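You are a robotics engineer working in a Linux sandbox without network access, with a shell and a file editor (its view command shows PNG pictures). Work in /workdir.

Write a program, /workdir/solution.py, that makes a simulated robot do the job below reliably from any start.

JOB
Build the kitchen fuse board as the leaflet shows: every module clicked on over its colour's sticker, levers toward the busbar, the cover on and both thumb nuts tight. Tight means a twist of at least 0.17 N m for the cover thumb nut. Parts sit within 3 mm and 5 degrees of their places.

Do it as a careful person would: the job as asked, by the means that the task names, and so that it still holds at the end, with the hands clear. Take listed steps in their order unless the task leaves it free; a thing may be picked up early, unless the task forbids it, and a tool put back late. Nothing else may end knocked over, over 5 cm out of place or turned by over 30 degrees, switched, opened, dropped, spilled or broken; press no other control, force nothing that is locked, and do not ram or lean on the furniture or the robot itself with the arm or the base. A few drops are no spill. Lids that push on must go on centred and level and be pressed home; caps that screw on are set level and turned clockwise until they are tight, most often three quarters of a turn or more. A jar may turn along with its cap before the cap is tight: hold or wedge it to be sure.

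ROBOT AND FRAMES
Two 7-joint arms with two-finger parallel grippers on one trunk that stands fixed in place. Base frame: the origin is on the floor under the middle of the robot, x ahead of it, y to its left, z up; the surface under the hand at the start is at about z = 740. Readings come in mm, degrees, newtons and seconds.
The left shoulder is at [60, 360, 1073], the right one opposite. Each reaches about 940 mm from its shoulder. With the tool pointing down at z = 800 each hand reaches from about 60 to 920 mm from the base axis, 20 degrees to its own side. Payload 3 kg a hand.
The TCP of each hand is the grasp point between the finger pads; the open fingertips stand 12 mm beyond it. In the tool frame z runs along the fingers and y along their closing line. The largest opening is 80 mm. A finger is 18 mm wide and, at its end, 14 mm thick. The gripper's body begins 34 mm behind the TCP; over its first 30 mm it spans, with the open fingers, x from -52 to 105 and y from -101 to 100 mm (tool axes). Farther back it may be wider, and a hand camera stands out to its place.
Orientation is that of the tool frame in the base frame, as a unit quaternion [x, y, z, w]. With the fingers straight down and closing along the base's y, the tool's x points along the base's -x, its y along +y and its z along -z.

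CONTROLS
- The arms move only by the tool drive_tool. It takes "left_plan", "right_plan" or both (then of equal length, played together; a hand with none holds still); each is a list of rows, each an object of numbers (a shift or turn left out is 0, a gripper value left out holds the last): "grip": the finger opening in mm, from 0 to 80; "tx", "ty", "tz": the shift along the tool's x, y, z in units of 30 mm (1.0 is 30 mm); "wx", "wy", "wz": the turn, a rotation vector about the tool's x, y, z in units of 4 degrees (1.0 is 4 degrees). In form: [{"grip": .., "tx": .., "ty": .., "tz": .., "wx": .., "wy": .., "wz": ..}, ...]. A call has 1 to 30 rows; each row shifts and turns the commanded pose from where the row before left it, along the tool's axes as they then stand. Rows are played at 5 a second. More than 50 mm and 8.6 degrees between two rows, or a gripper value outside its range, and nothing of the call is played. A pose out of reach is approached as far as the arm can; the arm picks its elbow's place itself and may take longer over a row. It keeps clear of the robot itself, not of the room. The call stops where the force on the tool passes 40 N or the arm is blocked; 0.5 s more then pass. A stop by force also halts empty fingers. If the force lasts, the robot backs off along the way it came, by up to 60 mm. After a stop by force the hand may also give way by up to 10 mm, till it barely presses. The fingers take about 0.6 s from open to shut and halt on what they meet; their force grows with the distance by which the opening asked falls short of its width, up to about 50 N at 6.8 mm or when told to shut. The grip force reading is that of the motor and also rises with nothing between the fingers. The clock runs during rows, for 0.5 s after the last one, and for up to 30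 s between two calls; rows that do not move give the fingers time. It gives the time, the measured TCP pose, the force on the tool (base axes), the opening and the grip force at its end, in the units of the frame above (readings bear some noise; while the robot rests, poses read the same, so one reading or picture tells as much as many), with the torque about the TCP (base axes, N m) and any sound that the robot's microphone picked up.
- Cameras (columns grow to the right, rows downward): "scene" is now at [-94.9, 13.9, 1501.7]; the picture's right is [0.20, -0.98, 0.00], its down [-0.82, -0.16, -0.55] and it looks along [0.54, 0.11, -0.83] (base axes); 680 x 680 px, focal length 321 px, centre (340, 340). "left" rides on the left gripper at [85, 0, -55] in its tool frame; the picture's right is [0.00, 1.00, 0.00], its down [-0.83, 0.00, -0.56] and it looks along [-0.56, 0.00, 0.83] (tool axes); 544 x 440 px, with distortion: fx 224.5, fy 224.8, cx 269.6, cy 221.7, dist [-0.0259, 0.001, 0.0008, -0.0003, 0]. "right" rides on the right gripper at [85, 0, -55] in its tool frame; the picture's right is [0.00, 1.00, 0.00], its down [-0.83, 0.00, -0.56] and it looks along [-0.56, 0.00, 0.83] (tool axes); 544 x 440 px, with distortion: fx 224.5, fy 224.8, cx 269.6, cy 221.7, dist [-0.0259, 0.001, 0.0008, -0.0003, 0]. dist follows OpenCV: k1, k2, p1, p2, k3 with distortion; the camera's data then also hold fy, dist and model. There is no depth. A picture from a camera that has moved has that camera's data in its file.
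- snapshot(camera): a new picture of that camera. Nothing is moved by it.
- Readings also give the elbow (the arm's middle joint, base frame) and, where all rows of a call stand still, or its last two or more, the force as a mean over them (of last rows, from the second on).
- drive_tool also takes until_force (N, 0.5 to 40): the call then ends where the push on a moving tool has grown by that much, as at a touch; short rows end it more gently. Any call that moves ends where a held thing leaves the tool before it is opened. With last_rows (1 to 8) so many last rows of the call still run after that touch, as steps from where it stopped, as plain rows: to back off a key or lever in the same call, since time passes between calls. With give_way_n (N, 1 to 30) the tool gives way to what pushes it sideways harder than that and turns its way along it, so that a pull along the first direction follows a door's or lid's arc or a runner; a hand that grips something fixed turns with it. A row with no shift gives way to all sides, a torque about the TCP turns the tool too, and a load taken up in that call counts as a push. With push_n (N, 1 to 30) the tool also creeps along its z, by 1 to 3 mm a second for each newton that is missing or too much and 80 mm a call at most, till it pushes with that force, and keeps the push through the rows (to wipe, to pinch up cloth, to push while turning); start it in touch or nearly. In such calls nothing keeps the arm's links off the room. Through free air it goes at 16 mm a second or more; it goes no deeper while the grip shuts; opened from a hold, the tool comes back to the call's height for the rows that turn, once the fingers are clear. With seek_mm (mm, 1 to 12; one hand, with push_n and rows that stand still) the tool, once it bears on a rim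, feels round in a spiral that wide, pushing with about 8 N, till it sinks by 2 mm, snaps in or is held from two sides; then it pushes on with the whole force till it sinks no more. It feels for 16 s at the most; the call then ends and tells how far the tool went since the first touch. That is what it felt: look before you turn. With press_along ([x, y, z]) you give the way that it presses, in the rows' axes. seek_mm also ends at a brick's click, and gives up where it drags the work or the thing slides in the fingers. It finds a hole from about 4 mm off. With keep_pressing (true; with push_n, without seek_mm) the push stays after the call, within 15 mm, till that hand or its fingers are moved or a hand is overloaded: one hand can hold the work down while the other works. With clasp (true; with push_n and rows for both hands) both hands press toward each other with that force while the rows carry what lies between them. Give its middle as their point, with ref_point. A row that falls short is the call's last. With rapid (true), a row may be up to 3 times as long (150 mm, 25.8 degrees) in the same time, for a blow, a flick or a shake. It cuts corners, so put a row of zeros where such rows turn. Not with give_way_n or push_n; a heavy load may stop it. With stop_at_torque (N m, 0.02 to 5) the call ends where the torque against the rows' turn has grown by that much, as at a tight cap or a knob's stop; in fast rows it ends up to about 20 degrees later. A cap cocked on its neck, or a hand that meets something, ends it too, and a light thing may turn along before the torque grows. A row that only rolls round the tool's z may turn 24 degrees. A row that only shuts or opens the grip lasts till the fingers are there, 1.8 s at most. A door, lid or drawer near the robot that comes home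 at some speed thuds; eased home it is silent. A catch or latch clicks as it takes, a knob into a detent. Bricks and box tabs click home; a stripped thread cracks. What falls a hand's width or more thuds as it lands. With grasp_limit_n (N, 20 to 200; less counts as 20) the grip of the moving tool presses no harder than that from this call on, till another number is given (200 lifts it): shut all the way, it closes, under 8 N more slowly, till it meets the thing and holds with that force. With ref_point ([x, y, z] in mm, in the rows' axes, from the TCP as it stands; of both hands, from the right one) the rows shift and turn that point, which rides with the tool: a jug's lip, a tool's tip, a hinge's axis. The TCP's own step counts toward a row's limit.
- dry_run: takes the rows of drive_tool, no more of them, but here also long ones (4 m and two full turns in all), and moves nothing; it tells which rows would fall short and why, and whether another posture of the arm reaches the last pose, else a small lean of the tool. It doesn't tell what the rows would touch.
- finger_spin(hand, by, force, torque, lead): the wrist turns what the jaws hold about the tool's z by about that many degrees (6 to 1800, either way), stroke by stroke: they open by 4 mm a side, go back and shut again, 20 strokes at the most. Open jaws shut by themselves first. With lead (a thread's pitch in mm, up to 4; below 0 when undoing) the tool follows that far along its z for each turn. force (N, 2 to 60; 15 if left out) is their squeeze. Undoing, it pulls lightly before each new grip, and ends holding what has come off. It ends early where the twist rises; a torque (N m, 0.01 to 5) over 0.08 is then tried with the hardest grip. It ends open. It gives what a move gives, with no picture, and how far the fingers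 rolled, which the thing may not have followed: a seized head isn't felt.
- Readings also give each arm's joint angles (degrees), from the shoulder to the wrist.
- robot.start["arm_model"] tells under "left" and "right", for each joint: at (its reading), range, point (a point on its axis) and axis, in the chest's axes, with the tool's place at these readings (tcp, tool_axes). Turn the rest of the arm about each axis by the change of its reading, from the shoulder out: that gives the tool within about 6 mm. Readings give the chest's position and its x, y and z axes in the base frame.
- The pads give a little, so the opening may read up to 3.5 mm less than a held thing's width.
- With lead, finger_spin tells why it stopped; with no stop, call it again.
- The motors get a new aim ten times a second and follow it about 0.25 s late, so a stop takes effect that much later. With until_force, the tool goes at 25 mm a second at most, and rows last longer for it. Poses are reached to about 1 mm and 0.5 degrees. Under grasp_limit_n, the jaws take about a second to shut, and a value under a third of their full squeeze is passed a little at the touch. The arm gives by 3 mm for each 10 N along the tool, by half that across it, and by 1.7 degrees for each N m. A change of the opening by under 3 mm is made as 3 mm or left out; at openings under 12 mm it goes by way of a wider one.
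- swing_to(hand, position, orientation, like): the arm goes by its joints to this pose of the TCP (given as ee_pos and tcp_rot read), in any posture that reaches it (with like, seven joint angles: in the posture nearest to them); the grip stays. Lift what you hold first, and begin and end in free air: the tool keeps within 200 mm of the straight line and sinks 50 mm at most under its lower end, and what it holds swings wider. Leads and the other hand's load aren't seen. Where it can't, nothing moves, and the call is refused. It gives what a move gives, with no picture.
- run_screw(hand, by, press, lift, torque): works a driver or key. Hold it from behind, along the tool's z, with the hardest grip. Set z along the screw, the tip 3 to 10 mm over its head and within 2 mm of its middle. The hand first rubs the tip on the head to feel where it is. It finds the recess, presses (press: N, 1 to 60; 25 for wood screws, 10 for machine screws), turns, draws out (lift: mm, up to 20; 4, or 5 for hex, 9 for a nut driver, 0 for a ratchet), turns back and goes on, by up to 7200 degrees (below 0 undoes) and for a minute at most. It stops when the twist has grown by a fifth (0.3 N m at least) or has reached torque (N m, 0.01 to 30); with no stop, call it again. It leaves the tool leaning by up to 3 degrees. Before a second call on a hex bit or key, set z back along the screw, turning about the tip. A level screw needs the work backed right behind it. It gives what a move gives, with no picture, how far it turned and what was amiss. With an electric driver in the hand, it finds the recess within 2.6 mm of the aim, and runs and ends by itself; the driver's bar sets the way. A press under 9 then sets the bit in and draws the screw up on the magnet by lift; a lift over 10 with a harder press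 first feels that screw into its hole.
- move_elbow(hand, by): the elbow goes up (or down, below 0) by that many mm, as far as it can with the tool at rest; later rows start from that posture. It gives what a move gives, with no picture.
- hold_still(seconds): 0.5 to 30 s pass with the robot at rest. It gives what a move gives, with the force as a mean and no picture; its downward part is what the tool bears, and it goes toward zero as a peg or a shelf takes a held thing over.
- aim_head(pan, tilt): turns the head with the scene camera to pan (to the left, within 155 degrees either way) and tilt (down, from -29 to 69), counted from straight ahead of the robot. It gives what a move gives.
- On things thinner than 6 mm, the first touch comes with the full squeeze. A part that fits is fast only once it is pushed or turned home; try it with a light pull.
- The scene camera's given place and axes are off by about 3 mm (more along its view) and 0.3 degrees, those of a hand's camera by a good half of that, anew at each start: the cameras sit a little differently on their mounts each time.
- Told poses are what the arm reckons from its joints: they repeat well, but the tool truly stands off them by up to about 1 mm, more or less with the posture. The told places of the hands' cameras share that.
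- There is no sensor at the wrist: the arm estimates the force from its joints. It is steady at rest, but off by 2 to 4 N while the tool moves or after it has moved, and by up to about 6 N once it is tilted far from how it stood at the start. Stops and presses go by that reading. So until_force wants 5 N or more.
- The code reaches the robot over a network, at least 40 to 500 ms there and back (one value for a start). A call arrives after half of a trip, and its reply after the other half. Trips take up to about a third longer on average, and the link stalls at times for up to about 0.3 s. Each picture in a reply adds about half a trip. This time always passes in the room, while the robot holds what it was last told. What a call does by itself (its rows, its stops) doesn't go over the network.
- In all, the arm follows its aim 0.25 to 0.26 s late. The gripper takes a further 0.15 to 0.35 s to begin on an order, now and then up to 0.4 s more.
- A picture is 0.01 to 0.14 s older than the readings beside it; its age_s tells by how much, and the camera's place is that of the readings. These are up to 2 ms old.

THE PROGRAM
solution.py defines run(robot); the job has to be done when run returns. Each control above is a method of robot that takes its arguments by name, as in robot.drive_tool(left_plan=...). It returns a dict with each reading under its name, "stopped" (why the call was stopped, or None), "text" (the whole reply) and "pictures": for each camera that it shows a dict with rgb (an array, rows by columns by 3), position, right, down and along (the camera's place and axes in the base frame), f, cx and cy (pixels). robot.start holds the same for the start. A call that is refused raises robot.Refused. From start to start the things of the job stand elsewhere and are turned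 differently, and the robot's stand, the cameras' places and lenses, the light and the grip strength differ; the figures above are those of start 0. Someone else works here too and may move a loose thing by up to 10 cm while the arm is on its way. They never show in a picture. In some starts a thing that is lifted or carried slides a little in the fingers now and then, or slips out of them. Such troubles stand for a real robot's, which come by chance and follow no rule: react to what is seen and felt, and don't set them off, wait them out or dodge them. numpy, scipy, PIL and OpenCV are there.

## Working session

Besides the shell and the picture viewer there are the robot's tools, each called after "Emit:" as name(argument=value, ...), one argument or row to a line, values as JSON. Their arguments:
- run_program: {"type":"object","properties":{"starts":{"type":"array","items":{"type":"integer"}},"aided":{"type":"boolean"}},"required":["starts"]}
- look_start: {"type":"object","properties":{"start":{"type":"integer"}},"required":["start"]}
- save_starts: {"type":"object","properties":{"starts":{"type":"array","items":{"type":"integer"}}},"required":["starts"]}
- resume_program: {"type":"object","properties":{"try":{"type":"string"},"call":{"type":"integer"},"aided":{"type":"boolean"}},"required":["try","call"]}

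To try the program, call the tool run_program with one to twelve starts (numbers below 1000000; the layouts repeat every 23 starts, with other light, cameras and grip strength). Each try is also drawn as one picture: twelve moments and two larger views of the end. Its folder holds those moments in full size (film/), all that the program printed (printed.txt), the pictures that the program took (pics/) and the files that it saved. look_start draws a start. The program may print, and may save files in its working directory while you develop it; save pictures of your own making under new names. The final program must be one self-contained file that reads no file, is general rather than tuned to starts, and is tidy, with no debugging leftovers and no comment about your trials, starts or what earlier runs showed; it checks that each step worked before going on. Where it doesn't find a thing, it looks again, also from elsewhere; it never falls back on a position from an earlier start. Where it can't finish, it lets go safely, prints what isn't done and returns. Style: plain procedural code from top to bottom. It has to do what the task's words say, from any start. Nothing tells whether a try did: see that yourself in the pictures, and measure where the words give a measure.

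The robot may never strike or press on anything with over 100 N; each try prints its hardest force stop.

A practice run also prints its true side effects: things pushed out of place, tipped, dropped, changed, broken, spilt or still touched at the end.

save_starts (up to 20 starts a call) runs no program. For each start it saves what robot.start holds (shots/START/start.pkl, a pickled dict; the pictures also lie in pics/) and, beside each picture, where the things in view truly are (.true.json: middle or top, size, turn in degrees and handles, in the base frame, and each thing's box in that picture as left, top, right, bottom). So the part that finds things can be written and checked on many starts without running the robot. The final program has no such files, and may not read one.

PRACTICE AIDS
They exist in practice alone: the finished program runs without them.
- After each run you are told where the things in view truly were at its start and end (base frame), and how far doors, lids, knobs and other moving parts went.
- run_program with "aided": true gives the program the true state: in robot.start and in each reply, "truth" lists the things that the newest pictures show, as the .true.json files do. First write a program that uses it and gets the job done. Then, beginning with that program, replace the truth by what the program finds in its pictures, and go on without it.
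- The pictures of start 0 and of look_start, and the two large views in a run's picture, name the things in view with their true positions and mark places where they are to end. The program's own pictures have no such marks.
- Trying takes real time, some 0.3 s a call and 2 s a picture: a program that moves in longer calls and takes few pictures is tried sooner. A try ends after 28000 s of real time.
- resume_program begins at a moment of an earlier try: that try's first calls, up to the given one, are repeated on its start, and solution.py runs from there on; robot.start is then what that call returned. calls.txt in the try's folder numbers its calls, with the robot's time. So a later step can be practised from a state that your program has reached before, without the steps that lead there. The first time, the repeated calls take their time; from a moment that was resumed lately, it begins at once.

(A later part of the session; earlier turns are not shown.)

```bash
cd /workdir && cat src/40_arm.py src/50_obstacles.py src/60_plan.py
```

```text
# ---------------------------------------------------------------- arm kinematics

def forward(hand, joints):
    """Tool poses, joint axes and joint places for an array of joint readings."""
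    model = JOB['arms'][hand]
    pose = np.tile(JOB['chest'], (len(joints), 1, 1))
    axes, places = [], []
    for k in range(7):
        axis, point = np.array(model['axis'][k]), np.array(model['point'][k])
        axes.append(pose[:, :3, :3] @ axis)
        places.append(pose[:, :3, :3] @ point + pose[:, :3, 3])
        step = np.tile(np.eye(4), (len(joints), 1, 1))
        turn = np.outer(joints[:, k] - model['at'][k], axis / np.linalg.norm(axis))
        step[:, :3, :3] = Rotation.from_rotvec(turn, degrees=True).as_matrix()
        step[:, :3, 3] = point - step[:, :3, :3] @ point
        pose = pose @ step
    tool = np.eye(4)
    tool[:3, :3], tool[:3, 3] = np.array(model['tool_axes']).T, model['tcp']
    return pose @ tool, np.stack(axes, 1), np.stack(places, 1)


def bearing(hand, tool):
    offset = tool[..., :2, 3] - [SHOULDER[0], SIDE[hand] * SHOULDER[1]]
    return np.degrees(np.arctan2(offset[..., 1], offset[..., 0]))


def stretch(hand, tool):
    """How far from its shoulder the wrist has to be for the tool to have that pose."""
    offset = np.multiply(SHOULDER, (1, SIDE[hand], 1)) - apply(tool, [(0, 0, -207)])[0]
    along = offset @ tool[:3, 2]
    return np.hypot(along, np.sqrt(offset @ offset - along ** 2) - 88)


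def inverse(hand, tools):
    """Elbow-up joint angles for an array of tool poses, and how easy each is (degrees to spare, below 0: out of reach)."""
    low, high = np.array(JOB['arms'][hand]['range']).T
    low, high = np.maximum(low, EASY_LOW), np.minimum(high, EASY_HIGH)
    azimuth, yaw = bearing(hand, tools), yaw_pitch(tools)[0]
    joints = np.tile([0.0, 25, 0, 105, 0, 50, 0], (len(tools), 1))
    joints[:, 0] = -SIDE[hand] * azimuth
    middle = (low[6] + high[6]) / 2
    joints[:, 6] = middle + wrap(SIDE[hand] * (yaw - azimuth) - middle)
    for _ in range(25):
        pose, axes, places = forward(hand, joints)
        miss = np.c_[(tools[:, :3, 3] - pose[:, :3, 3]) / 300,
                     np.radians(rotation_vector(tools[:, :3, :3] @ np.swapaxes(pose[:, :3, :3], 1, 2)))]
        jacobian = np.concatenate([np.cross(axes, pose[:, None, :3, 3] - places) / 300, axes], 2)
        jacobian[:, 2] = 0
        normal = np.swapaxes(jacobian, 1, 2) @ jacobian + 0.002 * np.eye(6)
        step = np.degrees(jacobian @ np.linalg.solve(normal, miss[..., None]))[..., 0]
        joints = np.clip(joints + step * np.minimum(1, 20 / (abs(step).max(1, keepdims=True) + 1e-9)), low, high)
    spare = np.minimum(joints - low, high - joints).min(1)
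    return joints, np.where(np.linalg.norm(miss, axis=1) < 0.005, spare, -1.0)


# ---------------------------------------------------------------- moving

def call(control, **arguments):
    JOB['reply'] = getattr(JOB['robot'], control)(**arguments)
    JOB['sounds'] += ''.join(line for line in JOB['reply']['text'].splitlines() if line.startswith('heard'))
    log_call(control, arguments)  #dev


def tool_now(hand):
    pose = frame(JOB['reply'][hand + '_ee_pos'])
    pose[:3, :3] = Rotation.from_quat(JOB['reply'][hand + '_tcp_rot']).as_matrix()
    return pose


def joints_now(hand):
    return np.array(JOB['reply'][hand + '_joint angles'])


def opening(hand):
    return JOB['reply'][hand + '_opening']


def force_now(hand):
    return np.array(JOB['reply'][hand + '_contact_force'])


def rows_through(poses):
    rows = []
    for here, there in zip(poses, poses[1:]):
        step = np.linalg.inv(here) @ there
        values = np.r_[step[:3, 3] / 30, rotation_vector(step) / 4]
        rows.append(dict(zip(('tx', 'ty', 'tz', 'wx', 'wy', 'wz'), map(float, values))))
    return rows


def line(start, end, step=45.0, roll=None):
    """Poses along a straight line; roll is the turn about the vertical, where it is not the shortest."""
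    if roll is None:
        roll = wrap(yaw_pitch(end)[0] - yaw_pitch(start)[0])
    rest = rotation_vector(np.linalg.inv(flat(0, 0, 0, roll) @ start) @ end)
    shift = end[:3, 3] - start[:3, 3]
    count = int(max(1, np.ceil(np.linalg.norm(shift) / step), np.ceil(np.hypot(roll, np.linalg.norm(rest)) / 8.0)))
    poses = []
    for share in np.linspace(0, 1, count + 1):
        pose = flat(0, 0, 0, roll * share) @ start @ frame(turn=rest * share)
        pose[:3, 3] = start[:3, 3] + shift * share
        poses.append(pose)
    return poses


def drive(hand, poses, grip=None, **options):
    """Plays a path; True if it ran to its end."""
    rows = rows_through(poses)
    if grip is not None:
        rows[0]['grip'] = float(grip)
    for first in range(0, len(rows), 30):
        call('drive_tool', **{hand + '_plan': rows[first:first + 30]}, **options)
        if JOB['reply']['stopped'] or 'out of reach' in JOB['reply']['text']:
            return False
    return True


def move(hand, goal, step=45.0, **options):
    return drive(hand, line(tool_now(hand), goal, step), **options)


def set_grip(hand, width, **options):
    call('drive_tool', **{hand + '_plan': [{'grip': float(width)}]}, **options)


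def settle(hand, goal, within=0.7):
    """Aims at the goal again until the tool stands there."""
    for _ in range(4):
        if not move(hand, goal):
            return False
        if np.linalg.norm(tool_now(hand)[:3, 3] - goal[:3, 3]) < within:
            break
    return True


def lower(hand, goal, least, touch=6):
    """Lets the tool down to the least height over the goal, or until it bears; gives the height it got to."""
    rest, aim = force_now(hand)[2], tool_now(hand)[2, 3] - goal[2, 3]
    while aim > least and force_now(hand)[2] < rest + touch:
        step = max(4, 0.6 * (aim - least))
        aim = max(least, aim - step)
        if not move(hand, raised(goal, aim), step=min(5, step / 2), until_force=touch):
            break
    return tool_now(hand)[2, 3] - goal[2, 3]


def press(hand, most):
    """Pushes straight down, giving way sideways, until something snaps in or the force is reached; then eases off."""
    start, shift, snaps = tool_now(hand)[:3, 3], np.zeros(3), JOB['sounds'].count('snap')
    inward = -flat(0, 0, 0, bearing(hand, tool_now(hand)))[:2, 0]
    for _ in range(20):
        push = force_now(hand)
        note('     push', push, 'z %.1f' % (tool_now(hand)[2, 3] - start[2]))  #dev
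        if push[2] > most or JOB['sounds'].count('snap') > snaps:
            break
        depth = np.clip((most - push[2]) / 2.5, 0.8, 2.5)
        step = np.append(0.2 * depth * inward * (push[2] > 3) + np.clip(0.08 * push[:2], -1, 1), -depth)
        if not move(hand, frame(step) @ tool_now(hand)):
            return
        shift += step
    move(hand, frame(tool_now(hand)[:3, 3] - start - shift) @ tool_now(hand))


def swing(hand, goal, joints):
    quaternion = Rotation.from_matrix(goal[:3, :3]).as_quat()
    try:
        call('swing_to', hand=hand, position=goal[:3, 3].tolist(), orientation=quaternion.tolist(), like=joints.tolist())
    except JOB['robot'].Refused as refusal:
        note('swing refused', refusal)  #dev
        return False
    return not JOB['reply']['stopped']


def line_to(hand, goal):
    """Poses along a straight line to the goal, turning the way that keeps the wrist within its range."""
    start, joints = tool_now(hand), inverse(hand, goal[None])[0][0]
    expected = SIDE[hand] * (joints[6] - joints_now(hand)[6]) + bearing(hand, goal) - bearing(hand, start)
    return line(start, goal, roll=expected + wrap(yaw_pitch(goal)[0] - yaw_pitch(start)[0] - expected))


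def move_both(goals):
    rows = {hand: rows_through(line_to(hand, goal)) for hand, goal in goals.items()}
    count = max(map(len, rows.values())) + 1
    rows = {hand: part + [{}] * (count - len(part)) for hand, part in rows.items()}
    for first in range(0, count, 30):
        call('drive_tool', **{hand + '_plan': part[first:first + 30] for hand, part in rows.items()})

# ---------------------------------------------------------------- what stands in the way

def footprint(thing, low, step):
    outline = (apply(thing['pose'], MODELS[thing['kind']]['edges'])[:, :2] - low) / step
    return cv2.convexHull(np.round(outline).astype(np.int32))


def top_of(thing):
    return apply(thing['pose'], MODELS[thing['kind']]['edges'])[:, 2].max() - JOB['table']


def behind_foot(points):
    """How far the points of the leaflet's footprint lie behind its foot, the long side toward the middle of the table."""
    turns = np.radians(np.arange(360))
    ways = np.c_[np.cos(turns), np.sin(turns)]
    depths = points @ ways[ways @ (points.mean(0) - [550, 0]) > 0].T
    depths -= depths.min(0)
    return depths[:, depths.mean(0).argmin()]


def strangers(views, things, over_table):
    """Top points of all else that stands on the table: what no view sees past, apart from the known things."""
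    step, low = 2 * CELL, np.array(AREA[0])
    over_table = over_table[::2, ::2]
    floors = []
    for view in views:
        floor = np.where(memberships(view)[..., 0] > 110, 1, 0).astype(np.uint8)
        floor = np.where(cv2.erode(floor, np.ones((2, 2), np.uint8)) > 0, 255, 0).astype(np.uint8)
        for thing in sorted(things, key=top_of):
            pixels, depth = project(view, apply(thing['pose'], corners(grown(MODELS[thing['kind']]['boxes'], 2))))
            if depth.min() > 30:
                shape = np.zeros_like(floor)
                for box in pixels.reshape(-1, 8, 2):
                    cv2.fillConvexPoly(shape, cv2.convexHull(box.astype(np.int32)), int(255 - top_of(thing)))
                floor = np.maximum(floor, shape)
        floors.append(floor * (open_pixels(view) > 0))
    heights = np.full(over_table.shape, TALLEST, np.float32)
    for height in range(TALLEST - 10, -1, -10):
        votes = sum((plane_picture(view, floor, low, heights.shape[::-1], step, height) >= max(255 - height, 150)).astype(int)
                    for view, floor in zip(views, floors))
        heights[votes >= 2] = height
    known = np.zeros(heights.shape, np.uint8)
    for thing in sorted(things, key=top_of):
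        cv2.fillConvexPoly(known, footprint(thing, low, step), int(top_of(thing)) + 20)
    heights[(heights <= cv2.dilate(known, np.ones((9, 9), np.uint8))) | (cv2.erode(over_table, np.ones((5, 5), np.uint8)) == 0)] = 0
    heights = cv2.dilate(cv2.morphologyEx(heights, cv2.MORPH_OPEN, np.ones((3, 3), np.uint8)), np.ones((2, 2), np.uint8))
    rows, columns = np.nonzero(heights)
    points = np.c_[low[0] + columns * step, low[1] + rows * step, heights[rows, columns]]
    labels = cv2.connectedComponents((heights > 0).astype(np.uint8))[1][rows, columns]
    leaflet = labels == np.bincount(labels, points[:, 2], 1).argmax()
    if leaflet.sum() * step ** 2 > 40000:
        points[leaflet, 2] = np.minimum(points[leaflet, 2], 20 + LEAFLET_SLOPE * behind_foot(points[leaflet, :2]))
    return points + [0, 0, JOB['table']]


def top_points(thing):
    model = MODELS[thing['kind']]
    return apply(thing['pose'], np.concatenate([model['edges'], model['faces'][model['normals'] @ thing['pose'][2, :3] > 0.5]]))


def others_than(*things):
    return [other for other in JOB['things'] if all(other['number'] != thing['number'] for thing in things)]


def obstacles(things):
    """Points that stand for columns down to the table."""
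    return np.concatenate([JOB['strangers'], *map(top_points, things)])


def clearance(pose, boxes, points, most=MARGINS[0]):
    """By how much the boxes, let down from above to that pose, miss the points."""
    extent = apply(pose, corners(grown(boxes, most)))
    low, high = extent.min(0), extent.max(0)
    points = points[(points[:, 2] > low[2]) & (points[:, 0] > low[0]) & (points[:, 0] < high[0])]
    local = apply(np.linalg.inv(pose), points[(points[:, 1] > low[1]) & (points[:, 1] < high[1])])
    for margin in MARGINS:
        if margin <= most:
            local = local[crosses(local, -pose[2, :3], grown(boxes, margin), 1000)]
            if not len(local):
                return margin
    return 0


def over_table(pose, boxes):
    return apply(pose, corners(boxes))[:, 2].min() - JOB['table']


def hand_clearance(tool, gap, points):
    body = clearance(tool, body_boxes(), points)
    return min(body, clearance(tool, finger_boxes(gap), points)) if body > 0.6 else 0


def arm_clearance(hand, joints, points):
    """By how much wrist and forearm, as a chain of balls, miss the table and the points."""
    tool, axes, places = (part[0] for part in forward(hand, joints[None]))
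    elbow, wrist = places[3], places[5]
    balls = [(tool[:3, 3] - 200 * tool[:3, 2], 58), (wrist + 70 * axes[5], 58), (wrist - 70 * axes[5], 58), (wrist, 62)]
    balls += [(wrist + share * (elbow - wrist), 85) for share in (0.3, 0.55, 0.8, 1.0)]
    least = np.inf
    for centre, radius in balls:
        near = points[points[:, 2] > centre[2] - radius - 30] - centre
        near[:, 2] = np.minimum(near[:, 2], 0)
        least = min(least, centre[2] - JOB['table'] - radius, np.linalg.norm(near, axis=1).min(initial=np.inf) - radius)
    return least


def free_spots(points, radius):
    """Open places on the table, the roomiest first."""
    low = np.array(AREA[0])
    free = JOB['over table'].copy()
    cells = np.round((points[:, :2] - low) / CELL).astype(int)
    cells = cells[((cells >= 0) & (cells < free.shape[::-1])).all(1)]
    inland = cv2.distanceTransform(np.pad(free, 1), cv2.DIST_L2, 5)[1:-1, 1:-1] * CELL
    free[:] = 1
    free[cells[:, 1], cells[:, 0]] = 0
    room = np.minimum(cv2.distanceTransform(free, cv2.DIST_L2, 5) * CELL, 130) * (inland > radius + 25)
    rows, columns = np.indices(room.shape)
    x, y = low[0] + columns * CELL, low[1] + rows * CELL
    worth = np.where((room > radius + 12) & (x < 820), room - 0.15 * np.hypot(x - 480, y) + 100, 0)
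    spots = []
    while len(spots) < 12 and worth.max() > 0:
        best = np.unravel_index(worth.argmax(), worth.shape)
        spots.append((x[best], y[best], room[best]))
        worth[np.hypot(x - x[best], y - y[best]) < 60] = 0
    return spots

# ---------------------------------------------------------------- choosing hands and grasps
# A grasp is the tool's pose in the frame of the thing. A site is a block with the axis across which the fingers close.

def sites(kind):
    if kind.endswith('module'):
        half = MODELS[kind]['boxes'][0, 1, 0]
        return [(block(half, 22.5, (48, 66)), 1), (block(half, 22.5, (20, 66)), 0), (block(half, (-3, 17), (6, 66)), 2)]
    if kind.endswith(' bar'):
        return [(block(7, 27, (0, 22)), 1), (block(7, 12, (0, 22)), 0)]
    return {'end stop': [(block(4.5, 24, (6, 38)), 1), (block(4.5, 12, (6, 38)), 0)],
            'grommet': [(block(6, 15, (0, 23)), 0), (block(6, 15, (0, 23)), 1)],
            'busbar': [(block(about(-1, 11), (-3.65, 12.25), (18, 27)), 1), (block(10, 3.75, (0, 27)), 2)],
            'nut': [(block(12, 3, (3, 16)), 0)],
            'cover': [*((block(9, span, (24, 28)), 1) for span in ((23, 80), (-80, -23))),
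                      *((block(span, 9, (24, 28)), 0) for span in ((99.6, 125), (-125, -99.6)))]}[kind]


def tools_at(site, yaw, pitch):
    """Tool poses that bring the pads onto the site and miss the table, each with its worth, the best first."""
    pad = np.stack(np.meshgrid(np.arange(-8.0, 9, 2), [0], np.arange(-4.5, 11, 2)), -1).reshape(-1, 3)
    middle, found = hand_pose((*site.mean(0)[:2], site[1, 2]), yaw, pitch), []
    lowest = max(2.3 - over_table(middle, finger_boxes(0)), 3 - over_table(middle, body_boxes()))
    for offset in range(-10, 17 if pitch > 40 else 11, 2):
        for rise in (-8, -4.5, -1.5, 1.5, 3.5, 5.5, 8):
            tool = middle.copy()
            tool[:3, 3] += offset * np.cos(np.radians(yaw)), offset * np.sin(np.radians(yaw)), rise
            touch = apply(tool, pad)
            area = 4.0 * ((touch > site[0]) & (touch < site[1])).all(1).sum()
            if area >= 28 and rise > lowest:
                found.append((10 * min(1, area / 130) ** 0.5 - 0.2 * abs(offset) - 0.05 * abs(rise) - 0.05 * abs(pitch), tool))
    return sorted(found, key=lambda entry: -entry[0])


def own_grasps(kind, turn):
    """For a thing resting that way: groups of like grasps that miss the table and the thing itself, the best first."""
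    key = MODELS[kind]['boxes'].tobytes(), turn
    if key not in GRASPS:
        pose = raised(resting(kind, turn), JOB['table'])
        own, GRASPS[key] = top_points({'kind': kind, 'pose': pose}), []
        for number, ((box, _), axis) in enumerate(sites(kind)):
            site, width = np.sort(apply(pose, box), 0), box[1, axis] - box[0, axis]
            heading = np.degrees(np.arctan2(-pose[0, axis], pose[1, axis]))
            for yaw in (heading, heading + 180) if abs(pose[2, axis]) < 0.5 else ():
                for pitch in (0, 15, -15, 27, -27, 37, -37, 48, -45, 58) if turn in UPRIGHT else (0, 25, -25, -30, -35, 50, 55):
                    group = [{'worth': worth - number, 'grasp': np.linalg.inv(pose) @ tool, 'width': width, 'site': number}
                             for worth, tool in tools_at(site, yaw, pitch)
                             if clearance(tool, np.concatenate([finger_boxes(width + 5), body_boxes()]), own, 0.6)]
                    for spin in (0, 30, 60, 90, 120, 150) if kind == 'nut' and turn in UPRIGHT else (0,):
                        GRASPS[key] += [[dict(hold, grasp=flat(0, 0, 0, spin) @ hold['grasp']) for hold in group]] if group else []
    return GRASPS[key]


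def turn_of(thing):
    """The way of resting that is nearest to the thing's pose."""
    return max(UPRIGHT + SIDES + ENDS + TOP, key=lambda turn: frame(turn=turn)[2, :3] @ thing['pose'][2, :3])


def reach(hand, tools, points):
    """For each tool pose the degrees that the arm has to spare there and just above; below 0 where it cannot go."""
    joints, spare = inverse(hand, np.concatenate([tools, raised(tools, 90)]))
    spare = spare.reshape(2, -1).min(0)
    wrists = tools[:, :2, 3] - 300 * tools[:, :2, 2]
    apart = np.hypot(wrists[:, 0] - SHOULDER[0], wrists[:, 1] + SIDE[hand] * SHOULDER[1]) > 190
    apart &= SIDE[hand] * wrists[:, 1] > -SHOULDER[1] - 0.5 * (wrists[:, 0] - 300)
    return np.array([s if free and s > 2 and arm_clearance(hand, q, points) > 4 else -1 for q, s, free in zip(joints, spare, apart)])


def opening_for(tool, width, points):
    """The finger opening that leaves most room on both sides of the fingers, and that room."""
    best = 0, 0
    for slack in (7, 4.5, 3):
        room = min(slack, hand_clearance(tool, width + 2 * slack, points))
        best = max(best, (room, width + 2 * slack))
        if room == slack:
            break
    return best


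def on_rail(kind):
    return kind.endswith('module') or kind == 'end stop'


def aside(kind, seat, gap):
    """The seat, moved along the rail away from the neighbour that is on it already."""
    gap = min(gap, 1.0) * np.sign(seat[0, 3]) if kind == 'end stop' else gap * (on_rail(kind) and kind != 'red module')
    return frame((gap, 0, 0)) @ seat


def seat_room(kind, seat, hold, points):
    """The clearance of the hand where it brings the thing into the case and where it lets go."""
    before, after = (raised(JOB['case']['pose'] @ aside(kind, seat, gap), LET_GO.get(kind, 0)) @ hold['grasp'] for gap in (GAP, 0))
    if abs(after[2, 1]) > 0.3 or abs(yaw_pitch(after)[1]) > (1 if kind in ('nut', 'cover') else 38):
        return 0
    return min(hand_clearance(tool, hold['width'] + slack, points) for tool, slack in ((before, 0), (after, 0), (after, RELEASE)))


def best_of(group, rate):
    """The grasp of a group with the highest worth once rate (0 to 6, or None) is added."""
    best = None
    for hold in group:
        if best and hold['worth'] + 6 <= best['worth']:
            break
        rated = rate(hold)
        if rated and (not best or rated['worth'] > best['worth']):
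            best = rated
    return best


def around(points, centre, extra):
    """Those of the points that a hand at the centre may meet."""
    return points[np.hypot(*(points[:, :2] - centre[:2]).T) < 175 + extra]


def takeable(thing, hold, points):
    tool = thing['pose'] @ hold['grasp']
    short = STRETCH - min(stretch(hand, tool) for hand in SIDE)
    room, gap = opening_for(tool, hold['width'], points) if short > 0 else (0, 0)
    return dict(hold, gap=gap, worth=hold['worth'] + 0.6 * min(room, 5) + 0.3 * min(short - 15, 0)) if room >= 1.5 else None


def with_hands(thing, holds, points):
    """The holds once for each hand that reaches both the thing and the hold's goal, if it has one."""
    options = []
    for hand in SIDE if holds else ():
        spare = reach(hand, np.array([thing['pose'] @ hold['grasp'] for hold in holds]), points)
        if 'goal' in holds[0]:
            spare = np.minimum(spare, reach(hand, np.array([hold['goal'] @ hold['grasp'] for hold in holds]), points))
        options += [dict(hold, hand=hand, worth=hold['worth'] + 0.15 * min(s, 25) + 0.5 * (hand == JOB['hand']))
                    for hold, s in zip(holds, spare) if s > 0]
    return sorted(options, key=lambda option: -option['worth'])


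def direct_plan(thing, task):
    """One grasp that takes the thing and puts it into the case."""
    if turn_of(thing) not in UPRIGHT:
        return None
    holds, rooms, points = [], task['rooms'], task['points']
    for seat in task['seats']:
        there, here = (around(points, centre, MODELS[thing['kind']]['radius']) for centre in ((JOB['case']['pose'] @ seat)[:3, 3], centre_of(thing)))

        def rate(hold):
            key = id(seat), id(hold)
            if key not in rooms:
                rooms[key] = seat_room(thing['kind'], seat, hold, there)
            hold = rooms[key] and takeable(thing, hold, here)
            return hold and dict(hold, seat=seat, goal=JOB['case']['pose'] @ seat, worth=hold['worth'] + 1.2 * min(rooms[key], 2.5))
        holds += [best_of(group, rate) for group in own_grasps(thing['kind'], UPRIGHT[0]) if group[0]['site'] == 0]
    options = with_hands(thing, [hold for hold in holds if hold], points)
    return options[0] if options else None


def set_downs(thing, turns, points):
    """Ways to take the thing and stand it on an open place, turned one of those ways; the best first."""
    kind, goals = thing['kind'], []
    spots = free_spots(points, MODELS[kind]['radius'] * (0.7 if kind == 'cover' else 1))
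    for turn in turns:
        rest = raised(resting(kind, turn), JOB['table'])

        def rate(hold):
            tool = rest @ hold['grasp']
            spare = min(over_table(tool, finger_boxes(0)) + 2, over_table(tool, body_boxes()))
            if abs(tool[2, 1]) < 0.1 and spare > 3.5 and -46 < yaw_pitch(tool)[1] < 61:
                hold = takeable(thing, hold, points)
                return hold and dict(hold, worth=hold['worth'] + 0.3 * min(spare, 10))
            return None
        holds = [best_of(group, rate) for group in own_grasps(kind, turn_of(thing))]
        for hold in with_hands(thing, [hold for hold in holds if hold], points)[:5]:
            places = [(flat(x, y, 0, yaw) @ rest, room) for x, y, room in spots for yaw in range(0, 360, 30)]
            if places:
                spare = inverse(hold['hand'], np.array([place for place, _ in places]) @ hold['grasp'])[1]
                goals += [dict(hold, goal=place, worth=hold['worth'] + 0.15 * min(s, 30) + 0.04 * room
                               - 0.012 * np.linalg.norm(place[:2, 3] - (480, SIDE[hold['hand']] * 200)))
                          for (place, room), s in zip(places, spare) if s > 5]
    offered = []
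    for option in sorted(goals, key=lambda goal: -goal['worth'])[:600]:
        tool, place = option['goal'] @ option['grasp'], option['goal']
        if (not any(np.linalg.norm(place[:3, 3] - other[:3, 3]) < 90 and np.trace(place[:3, :3].T @ other[:3, :3]) > 2.5 for other in offered)
                and hand_clearance(tool, option['gap'], points) >= 7 and clearance(place, MODELS[kind]['boxes'], points) >= 12
                and reach(option['hand'], tool[None], points)[0] > 0):
            offered.append(place)
            yield option


def plan(thing, task, moves):
    """The first of so many moves that bring the thing into the case, or None."""
    if moves == 1:
        return direct_plan(thing, task)
    turns = UPRIGHT if moves == 2 else [turn for turn in SIDES + ENDS if turn == turn_of(thing) or turn_of(thing) not in SIDES]
    for _, option in zip(range(12 if moves == 2 else 6), set_downs(thing, turns, task['points'])):
        if plan(dict(thing, pose=option['goal']), task, moves - 1):
            return option
    return None


def shortest_plan(things, seats, without=()):
    """One of the things and the first move of its shortest way into the case, or None."""
    tasks = [{'seats': seats, 'points': obstacles(others_than(thing, *without)), 'rooms': {}} for thing in things]
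    for moves in (1, 2, 3):
        options = [(thing, plan(thing, task, moves)) for thing, task in zip(things, tasks)]
        options = [entry for entry in options if entry[1]]
        if options:
            return max(options, key=lambda entry: entry[1]['worth'])
    return None


def clearing_plan(thing, seats):
    """A part that keeps the hand from the thing or its seat, and the move that stands it aside, or None."""
    places = np.array([centre_of(thing)[:2], (JOB['case']['pose'] @ seats[0])[:2, 3]])

    def distance(other):
        return np.linalg.norm(top_points(other)[:, None, :2] - places, axis=2).min()
    near = sorted((other for other in others_than(thing, JOB['case']) if distance(other) < 120), key=lambda other: distance(other) - top_of(other))
    count = next((count for count in range(1, len(near) + 1) if shortest_plan([thing], seats, near[:count])), 0)
    for other in near[:count][::-1]:
        for option in set_downs(other, dict.fromkeys(UPRIGHT + [turn_of(other)]), obstacles(others_than(other))):
            if distance(dict(other, pose=option['goal'])) > 130:
                return other, option
    return None


def next_move(kind, seats):
    """A thing and a move that helps to get one of that kind into its seat, or None."""
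    things = [thing for thing in JOB['things'] if thing['kind'] == kind]
    return shortest_plan(things, seats) or next(filter(None, (clearing_plan(thing, seats) for thing in things)), None)


def steps():
    """The leaflet's order: each kind with the poses, in the case, that it may take there."""
    order = [('grommet', x, 78.5, 7, 90) for x in (-52, 0, 52)]
    order += [('busbar', *BUSBAR, 3, 0), ('neutral bar', *SOCKETS['neutral bar'], 3, 90), ('earth bar', *SOCKETS['earth bar'], 3, 90)]
    order += [(colour + ' module', x, 0, 6, 0) for colour, x, _ in RAIL]
    order += [('end stop', x, 0, 6, 0) for x in (-104, 104)] + [('cover', 0, 0, 30, 0)] + [('nut', x, y, 58, 0) for x, y in STUDS]
    return [(kind, [flat(x, y, z, yaw + turn) for turn in (range(0, 360, 45) if kind == 'nut' else (0, 180) if kind in TWO_WAY else (0,))])
            for kind, x, y, z, yaw in order]
```

```bash
cd /workdir && cat src/70_survey.py src/80_handle.py src/85_insert.py src/90_run.py
```

```text
# ---------------------------------------------------------------- looking round and getting about

def look(hand):
    picture = JOB['robot'].snapshot(camera=hand)['pictures'][hand]
    log_look(picture, hand)  #dev
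    return make_view(picture, hand, JOB['reply'][hand + '_ee_pos'], opening(hand))


def standing():
    """All known things but the one in the hand."""
    return others_than(JOB['load']) if JOB['load'] else JOB['things']


def way_is_clear(hand, start, end, points):
    """Whether hand, arm and load miss everything while the joints go from start to end."""
    joints, load = np.linspace(start, end, int(abs(end - start).max() / 4) + 2), JOB['load']
    for angles, tool in zip(joints, raised(forward(hand, joints)[0], -10)):
        if load:
            pose, boxes = tool @ np.linalg.inv(load['grasp']), MODELS[load['kind']]['boxes']
            if over_table(pose, boxes) < 12 or clearance(pose, boxes, points) < 12:
                return False
        if over_table(tool, body_boxes()) < 30 or hand_clearance(tool, opening(hand), points) < 12 or arm_clearance(hand, angles, points) < 0:
            return False
    return True


def travel(hand, goal):
    """Up as far as needed, across, and down to the goal; True if the tool got there."""
    points, lifts = obstacles(standing()), np.arange(0, 361, 30)
    ends, end_spare = inverse(hand, np.array([raised(goal, lift) for lift in lifts]))
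    for _ in range(4):
        here = tool_now(hand)
        starts, start_spare = inverse(hand, np.array([raised(here, lift) for lift in lifts]))
        starts[0], start_spare[0] = joints_now(hand), 1
        pairs = sorted(((a, b) for a in np.flatnonzero(start_spare > 0) for b in np.flatnonzero(end_spare > 0)), key=sum)
        highest = pairs[-1] if pairs else (0, 0)
        first, last = next((pair for pair in pairs if way_is_clear(hand, starts[pair[0]], ends[pair[1]], points)), highest)
        note('travel', hand, goal[:3, 3], np.round(yaw_pitch(goal)), 'lifts', lifts[first], lifts[last], 'HIGHEST' if (first, last) == highest else '')  #dev
        if first == 0:
            break
        move(hand, raised(here, lifts[first]))
    above = raised(goal, lifts[last])
    if not swing(hand, above, ends[last]) and not drive(hand, line_to(hand, above)):
        return False
    return move(hand, goal)


def park(hand):
    goal = hand_pose((PARK[0], SIDE[hand] * PARK[1], PARK[2]), 0)
    if np.linalg.norm(tool_now(hand)[:3, 3] - goal[:3, 3]) > 30:
        travel(hand, goal)


def use(hand):
    """Gets the other arm out of the way."""
    park('left' if hand == 'right' else 'right')
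    JOB['hand'] = hand


def survey_poses(x, y, yaw, pitch):
    return {hand: hand_pose((x, y - 400 * (hand == 'right'), SURVEY_HEIGHT), yaw, pitch) for hand in SIDE}


def survey_pictures():
    """Pictures of the whole table from both hands."""
    if JOB['things']:
        for hand in sorted(SIDE, key=lambda hand: hand != JOB['hand']):
            travel(hand, survey_poses(*SURVEY[0])[hand])
    else:
        move_both({hand: raised(tool_now(hand), max(0, SURVEY_HEIGHT - tool_now(hand)[2, 3])) for hand in SIDE})
    call('drive_tool', left_plan=[{'grip': 80.0}], right_plan=[{'grip': 80.0}])
    views = []
    for station in SURVEY:
        move_both(survey_poses(*station))
        views += [look(hand) for hand in SIDE]
    return views


def learn_cameras(views):
    for hand in SIDE:
        own = [view for view in views if view['hand'] == hand]
        JOB['mounts'][hand] = frame(np.median([calibrate(view) for view in own], 0)) @ JOB['mounts'][hand]
        for view in own:
            view['camera'] = view['tool'] @ JOB['mounts'][hand]
        balance(hand, views)


def survey():
    """Finds the case, the parts that are still to go in, and all else that is in the way."""
    views = survey_pictures()
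    if not JOB['tints']:
        learn_cameras(views)
    volume = colour_volume(views, *AREA)
    JOB['over table'] = table_outline(volume)
    found = search(volume, views, ['case'] + [kind for kind, _ in JOB['to do']], [], JOB['over table'])
    JOB['things'] = [dict(thing, number=number) for number, thing in enumerate(found)]
    JOB['case'] = next((thing for thing in JOB['things'] if thing['kind'] == 'case'), None)
    JOB['strangers'] = strangers(views, found, JOB['over table'])
    log_survey()  #dev

# ---------------------------------------------------------------- taking, carrying and setting down

def level(thing):
    """The thing's pose without the small errors of height and tilt that one picture leaves."""
    rest = resting(thing['kind'], turn_of(thing))
    turn = thing['pose'] @ np.linalg.inv(rest)
    return flat(*centre_of(thing)[:2], JOB['table'], np.degrees(np.arctan2(turn[1, 0], turn[0, 0]))) @ rest


def seen_again(thing, view, doubt):
    """Finds the thing within doubt (mm) of its place; gives its pose as the view shows it, or None."""
    around, shifts = nearby(centre_of(thing), others_than(thing), 200), np.arange(-doubt, doubt + 0.1)
    starts = likely_poses(thing, view, around, np.eye(3), (shifts, shifts, [0], [0], [0], shifts[::2]), 2)
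    fits = [fit(dict(thing, pose=pose), [view], np.array([2, 2, 0.5, 0.1, 0.1, 4]), around) for pose in [thing['pose'], *starts]]
    merits = [fitted['sharpness'] * colour_match(fitted, [view], around) for fitted in fits]
    fitted = fits[np.argmax(merits * np.r_[1.1, np.ones(len(starts))])]
    log_fit('seen', view, thing, fitted, around, merits)  #dev
    if max(merits) < 0.1:
        return None
    thing['pose'] = level(fitted)
    return fitted['pose']


def take(thing, option):
    """Looks at the thing from close by and grips it; True if it is in the hand."""
    hand, grasp = option['hand'], option['grasp']
    use(hand)
    set_grip(hand, option['gap'])
    if not travel(hand, raised(thing['pose'] @ grasp, 90)) or seen_again(thing, look(hand), 8) is None:
        return False
    seen = seen_again(thing, look(hand), 2) if move(hand, raised(thing['pose'] @ grasp, 28)) else None
    if seen is not None and settle(hand, raised(seen @ grasp, 22), 1) and lower(hand, seen @ grasp, 0, 9) < 1.5 and settle(hand, seen @ grasp):
        set_grip(hand, 0)
        note('gripped', opening(hand), 'of', option['width'], 'off', (np.linalg.inv(seen @ grasp) @ tool_now(hand))[:3, 3])  #dev
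        if -3.5 < opening(hand) - option['width'] < 2:
            x, _, z = (np.linalg.inv(seen @ grasp) @ tool_now(hand))[:3, 3]
            JOB['load'] = dict(thing, grasp=grasp @ frame((x, 0, z)), width=option['width'], opening=opening(hand))
            return True
        set_grip(hand, option['gap'])
    move(hand, raised(tool_now(hand), 60))
    return False


def held():
    """The load where the hand has it now."""
    return dict(JOB['load'], pose=tool_now(JOB['hand']) @ np.linalg.inv(JOB['load']['grasp']))


def still_held():
    return abs(opening(JOB['hand']) - JOB['load']['opening']) < 2.5


def see_load(view, refine):
    """Finds the load between the fingers. Unless it is to be refined, its pose is changed only after a slide."""
    load, axes = JOB['load'], view['tool'][:3, :3]
    start = dict(load, pose=view['tool'] @ np.linalg.inv(load['grasp']))
    around, small = nearby(centre_of(start), standing(), 100), load['kind'] in ('grommet', 'nut')
    if showing_edges(view, start, around).sum() < 0.6 * showing_edges(view, start, []).sum():
        return
    freedom = np.array([1.5, 0.4, 1.5, 2 if load['kind'] == 'cover' else 0.3, 0.3 if small else 0.6, 0.3])
    spans = (np.arange(-9, 9.1), [0], np.arange(-3, 15.1), [0], [0] if small else np.arange(-10, 10.1, 2), [0])
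    tries = [(start['pose'], freedom * [0.7, 1, 0.7, 1, 0.3, 0.5]), *((pose, freedom) for pose in likely_poses(start, view, around, axes, spans, 3))]
    fits = [fit(dict(start, pose=pose), [view], free, around, blurs=(1.5, 1, 1, 0.7, 0.7), axes=axes) for pose, free in tries]
    merits = [fitted['sharpness'] * min(fitted['samples'], fits[0]['samples']) for fitted in fits]
    best = np.argmax(merits * np.r_[1.15, np.ones(len(fits) - 1)])
    log_fit('load', view, start, fits[best], around, [fitted['sharpness'] for fitted in fits])  #dev
    if refine or best:
        load['grasp'] = np.linalg.inv(fits[best]['pose']) @ view['tool']


def let_go(gap):
    """Opens the fingers and notes where the load is left."""
    for thing in JOB['things']:
        if thing['number'] == JOB['load']['number']:
            thing['pose'] = level(held())
    set_grip(JOB['hand'], gap)
    JOB['load'] = None


def set_down(option):
    """Stands the load on an open place; True if it got there."""
    hand = JOB['hand']
    if not travel(hand, raised(option['goal'] @ JOB['load']['grasp'], 30)) or not still_held():
        return False
    see_load(look(hand), True)
    goal = option['goal'] @ JOB['load']['grasp']
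    move(hand, raised(goal, 12))
    height = lower(hand, goal, -4)
    note('set down at %.1f' % height, 'over table', over_table(tool_now(hand), finger_boxes(opening(hand))), over_table(tool_now(hand), body_boxes()))  #dev
    let_go(option['gap'])
    return move(hand, raised(tool_now(hand), 40))

# ---------------------------------------------------------------- putting things into the case

def see_case(view):
    """Corrects the case's pose from the view; False if it is not there."""
    case, around = JOB['case'], [held()] if JOB['load'] else []
    around += nearby(centre_of(case), [thing for thing in standing() if thing is not case], 200)
    fitted = fit(case, [view], np.array([3, 3, 0.8, 0.15, 0.15, 2]), around, blurs=(4, 3, 2, 1.5, 1, 0.7, 0.7))
    log_fit('case', view, case, fitted, around, [])  #dev
    if fitted['sharpness'] < 0.2:
        return False
    case['pose'], JOB['case as seen'] = level(fitted), fitted['pose']
    return True


def sight(refine):
    """Looks at load and case together; False if one of them is gone."""
    if not still_held():
        return False
    view = look(JOB['hand'])
    see_load(view, refine)
    return see_case(view)


def tool_for(pose):
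    """The tool's pose that brings the load to that pose in the case."""
    return JOB['case as seen'] @ pose @ JOB['load']['grasp']


def bring_over(seat):
    """Brings the load by sight to just above where it begins to enter its seat."""
    hand, kind = JOB['hand'], JOB['load']['kind']
    wide, height = aside(kind, seat, 3), ENTRY.get(kind, 6) + 4
    JOB['case as seen'] = JOB['case']['pose']
    if not travel(hand, tool_for(raised(wide, HOVER))) or not sight(True) or not settle(hand, tool_for(raised(wide, HOVER - 3)), 1):
        return False
    if lower(hand, tool_for(wide), height, 9) > height + 2:
        note('blocked')  #dev
        move(hand, raised(tool_now(hand), 5))
    return sight(False) and settle(hand, tool_for(raised(wide, height)), 0.4)


def enter_rail(seat):
    """Lets the load down astride the rail, then slides it up to its place; True if it got there."""
    hand, kind = JOB['hand'], JOB['load']['kind']
    for shift in (0, 0.8, -0.8, 1.6, -1.6, 2.4, -2.4):
        beside = frame((0, shift, 0)) @ seat
        goal = tool_for(aside(kind, beside, 3))
        if shift:
            settle(hand, raised(goal, 9), 0.4)
        height = lower(hand, goal, 1.5)
        rep('lowered %.1f' % shift, goal)  #dev
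        if height < 3.5:
            goal = tool_for(aside(kind, seat, GAP))
            along = JOB['case']['pose'][:3, 0]
            return move(hand, frame(along * (along @ (goal - tool_now(hand))[:3, 3])) @ tool_now(hand), step=1)
    return False


def enter_socket(seat):
    """Lets the load down into its seat, feeling for it if need be; True if it went in."""
    hand, kind = JOB['hand'], JOB['load']['kind']
    goal, lowest = tool_for(seat), LET_GO.get(kind, 0)
    inside = (lowest + ENTRY[kind]) / 2 + 3 * (kind == 'nut')
    height = lower(hand, goal, lowest)
    rep('lowered', goal)  #dev
    if height > inside and kind != 'cover':
        down = (-tool_now(hand)[2, :3]).tolist()
        call('drive_tool', **{hand + '_plan': [{}] * 3}, push_n=9, seek_mm=3, press_along=down)
        height = tool_now(hand)[2, 3] - goal[2, 3]
        rep('sought', goal)  #dev
    return height <= inside or kind in ('cover', 'nut')


def poke(hand, point, most):
    """Presses on that point of the case with the shut fingertips; gives the height over it at which they bear."""
    tool = tool_now(hand)
    tip = apply(tool, [(-np.clip(100 * tool[2, 0], -9, 9), 0, 12)])[0]
    goal = frame(apply(JOB['case as seen'], [point])[0] - tip) @ tool
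    set_grip(hand, 0)
    settle(hand, raised(goal, 25))
    height = lower(hand, goal, -4)
    if height > -3:
        press(hand, most)
    rep('poked from %.1f' % height, goal)  #dev
    height = tool_now(hand)[2, 3] - goal[2, 3]
    move(hand, raised(goal, 40))
    return height


def miss_of(kind, seat):
    """Looks at a thing that has been put in: how far (mm, degrees) it is from its seat."""
    view = look(JOB['hand'])
    see_case(view)
    start = {'kind': kind, 'pose': JOB['case as seen'] @ seat}
    fitted = fit(start, [view], np.full(6, 2.0), [JOB['case']])
    log_fit('after', view, start, fitted, [JOB['case']], [])  #dev
    miss = np.linalg.inv(start['pose']) @ fitted['pose']
    note('   seated', miss[:3, 3], rotation_vector(miss))  #dev
    return miss


def roll(hand, by, step, **options):
    """Turns the tool clockwise about its own axis."""
    count = int(abs(by) / step) + 1
    call('drive_tool', **{hand + '_plan': [{'wz': float(by / count / 4)}] * count}, **options)


def free_stroke(hand, centre):
    """The yaws at which the longest stroke at that place begins and ends."""
    points = around(obstacles(standing()), centre, 60)
    middle = bearing(hand, frame(centre)) + SIDE[hand] * (EASY_LOW[6] + EASY_HIGH[6]) / 2
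    yaws = middle + np.arange(120, -121, -10)
    tools = np.array([hand_pose(centre, yaw) for yaw in yaws])
    free = (reach(hand, tools, points) > 0) & [clearance(tool, body_boxes(), points) >= 7 for tool in tools]
    runs = np.split(np.arange(len(yaws)), np.flatnonzero(np.diff(free)) + 1)
    longest = max(runs, key=lambda run: free[run].sum())
    return yaws[longest[0]], yaws[longest[-1]]


def wind_back(hand, goal):
    set_grip(hand, 32)
    roll(hand, -wrap(np.diff([yaw_pitch(pose)[0] for pose in line_to(hand, goal)])).sum(), 20)
    move(hand, goal)


def screw_on(seat):
    """Turns the nut down, stroke by stroke; True once it has twice been felt to be tight."""
    hand = JOB['hand']
    centre = np.append(tool_now(hand)[:2, 3], tool_for(seat)[2, 3] + 3)
    first, last = free_stroke(hand, centre)
    note('stroke', first, last)  #dev
    for _ in range(int(1950 / max(first - last, 30))):
        wind_back(hand, hand_pose(centre, first))
        set_grip(hand, 0)
        roll(hand, first - last, 15, push_n=5, stop_at_torque=0.45)
    twists = []
    for _ in range(int(1500 / max(first - last, 30)) + 2):
        wind_back(hand, hand_pose(centre, first))
        call('finger_spin', hand=hand, by=float(max(first - last, 30)), force=15, lead=1.0)
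        note('spun', tool_now(hand)[:3, 3] - centre, yaw_pitch(tool_now(hand)))  #dev
        twists += [float(twist) for twist in re.findall(r'([\d.]+) N m', str(JOB['reply']['stopped']))]
        if sum(twist > 1.3 * TIGHT for twist in twists) >= 2:
            return True
    return False


def insert(thing, seat):
    """Puts the load into its seat and presses it home."""
    hand, kind = JOB['hand'], thing['kind']
    for _ in range(3):
        JOB['sounds'] = ''
        if not bring_over(seat):
            return False
        if enter_rail(seat) if on_rail(kind) else enter_socket(seat):
            if kind == 'nut':
                screw_on(seat)
            elif kind not in LET_GO:
                press(hand, PRESS)
                rep('pressed', tool_for(seat))  #dev
            if 'snap' in JOB['sounds'] or not (on_rail(kind) or kind.endswith(' bar')):
                break
        note('FAILED')  #dev
        move(hand, raised(tool_now(hand), HOVER))
    else:
        return False
    let_go(JOB['load']['width'] + RELEASE + (4 if kind == 'nut' else 0))
    JOB['things'] = others_than(thing)
    move(hand, raised(tool_now(hand), 45))
    if kind == 'grommet':
        poke(hand, apply(seat, [(0, 0, 22.8)])[0], 33)
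        set_grip(hand, 40)
    miss_of(kind, seat)
    return True

# ---------------------------------------------------------------- the job

def begin(robot):
    start = robot.start
    chest = frame(start['chest position'])
    chest[:3, :3] = np.array(start['chest axes']).T
    mount = frame(CAMERA_AT, (0, CAMERA_LEAN, 0)) @ frame(turn=(0, 0, 90))
    JOB.update({'robot': robot, 'reply': start, 'arms': start['arm_model'], 'chest': chest, 'mounts': dict.fromkeys(SIDE, mount),
                'tints': {}, 'table': 740.0, 'things': [], 'load': None, 'hand': 'left', 'sounds': '', 'to do': steps()})
    for kind, blocks in kind_blocks().items():
        build_model(kind, blocks)


def install(kind, seats):
    for _ in range(6):
        choice = next_move(kind, seats)
        log_choice(kind, choice)  #dev
        if not choice or not take(*choice):
            survey()
            continue
        thing, option = choice
        if 'seat' not in option:
            done = set_down(option)
        elif insert(thing, option['seat']):
            add_to_case(kind, option['seat'])
            return True
        else:
            done = False
        if not done:
            if JOB['load'] and still_held():
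                return False
            print('lost', kind, 'at call', JOB['calls'])  #dev
            JOB['load'] = None
            survey()
    return False


def run(robot):
    if not resumed(robot):  #dev
        begin(robot)
        survey()
    while JOB['to do']:
        checkpoint()  #dev
        if not install(*JOB['to do'][0]):
            break
        JOB['to do'].pop(0)
    print('left to do', [kind for kind, _ in JOB['to do']])
```

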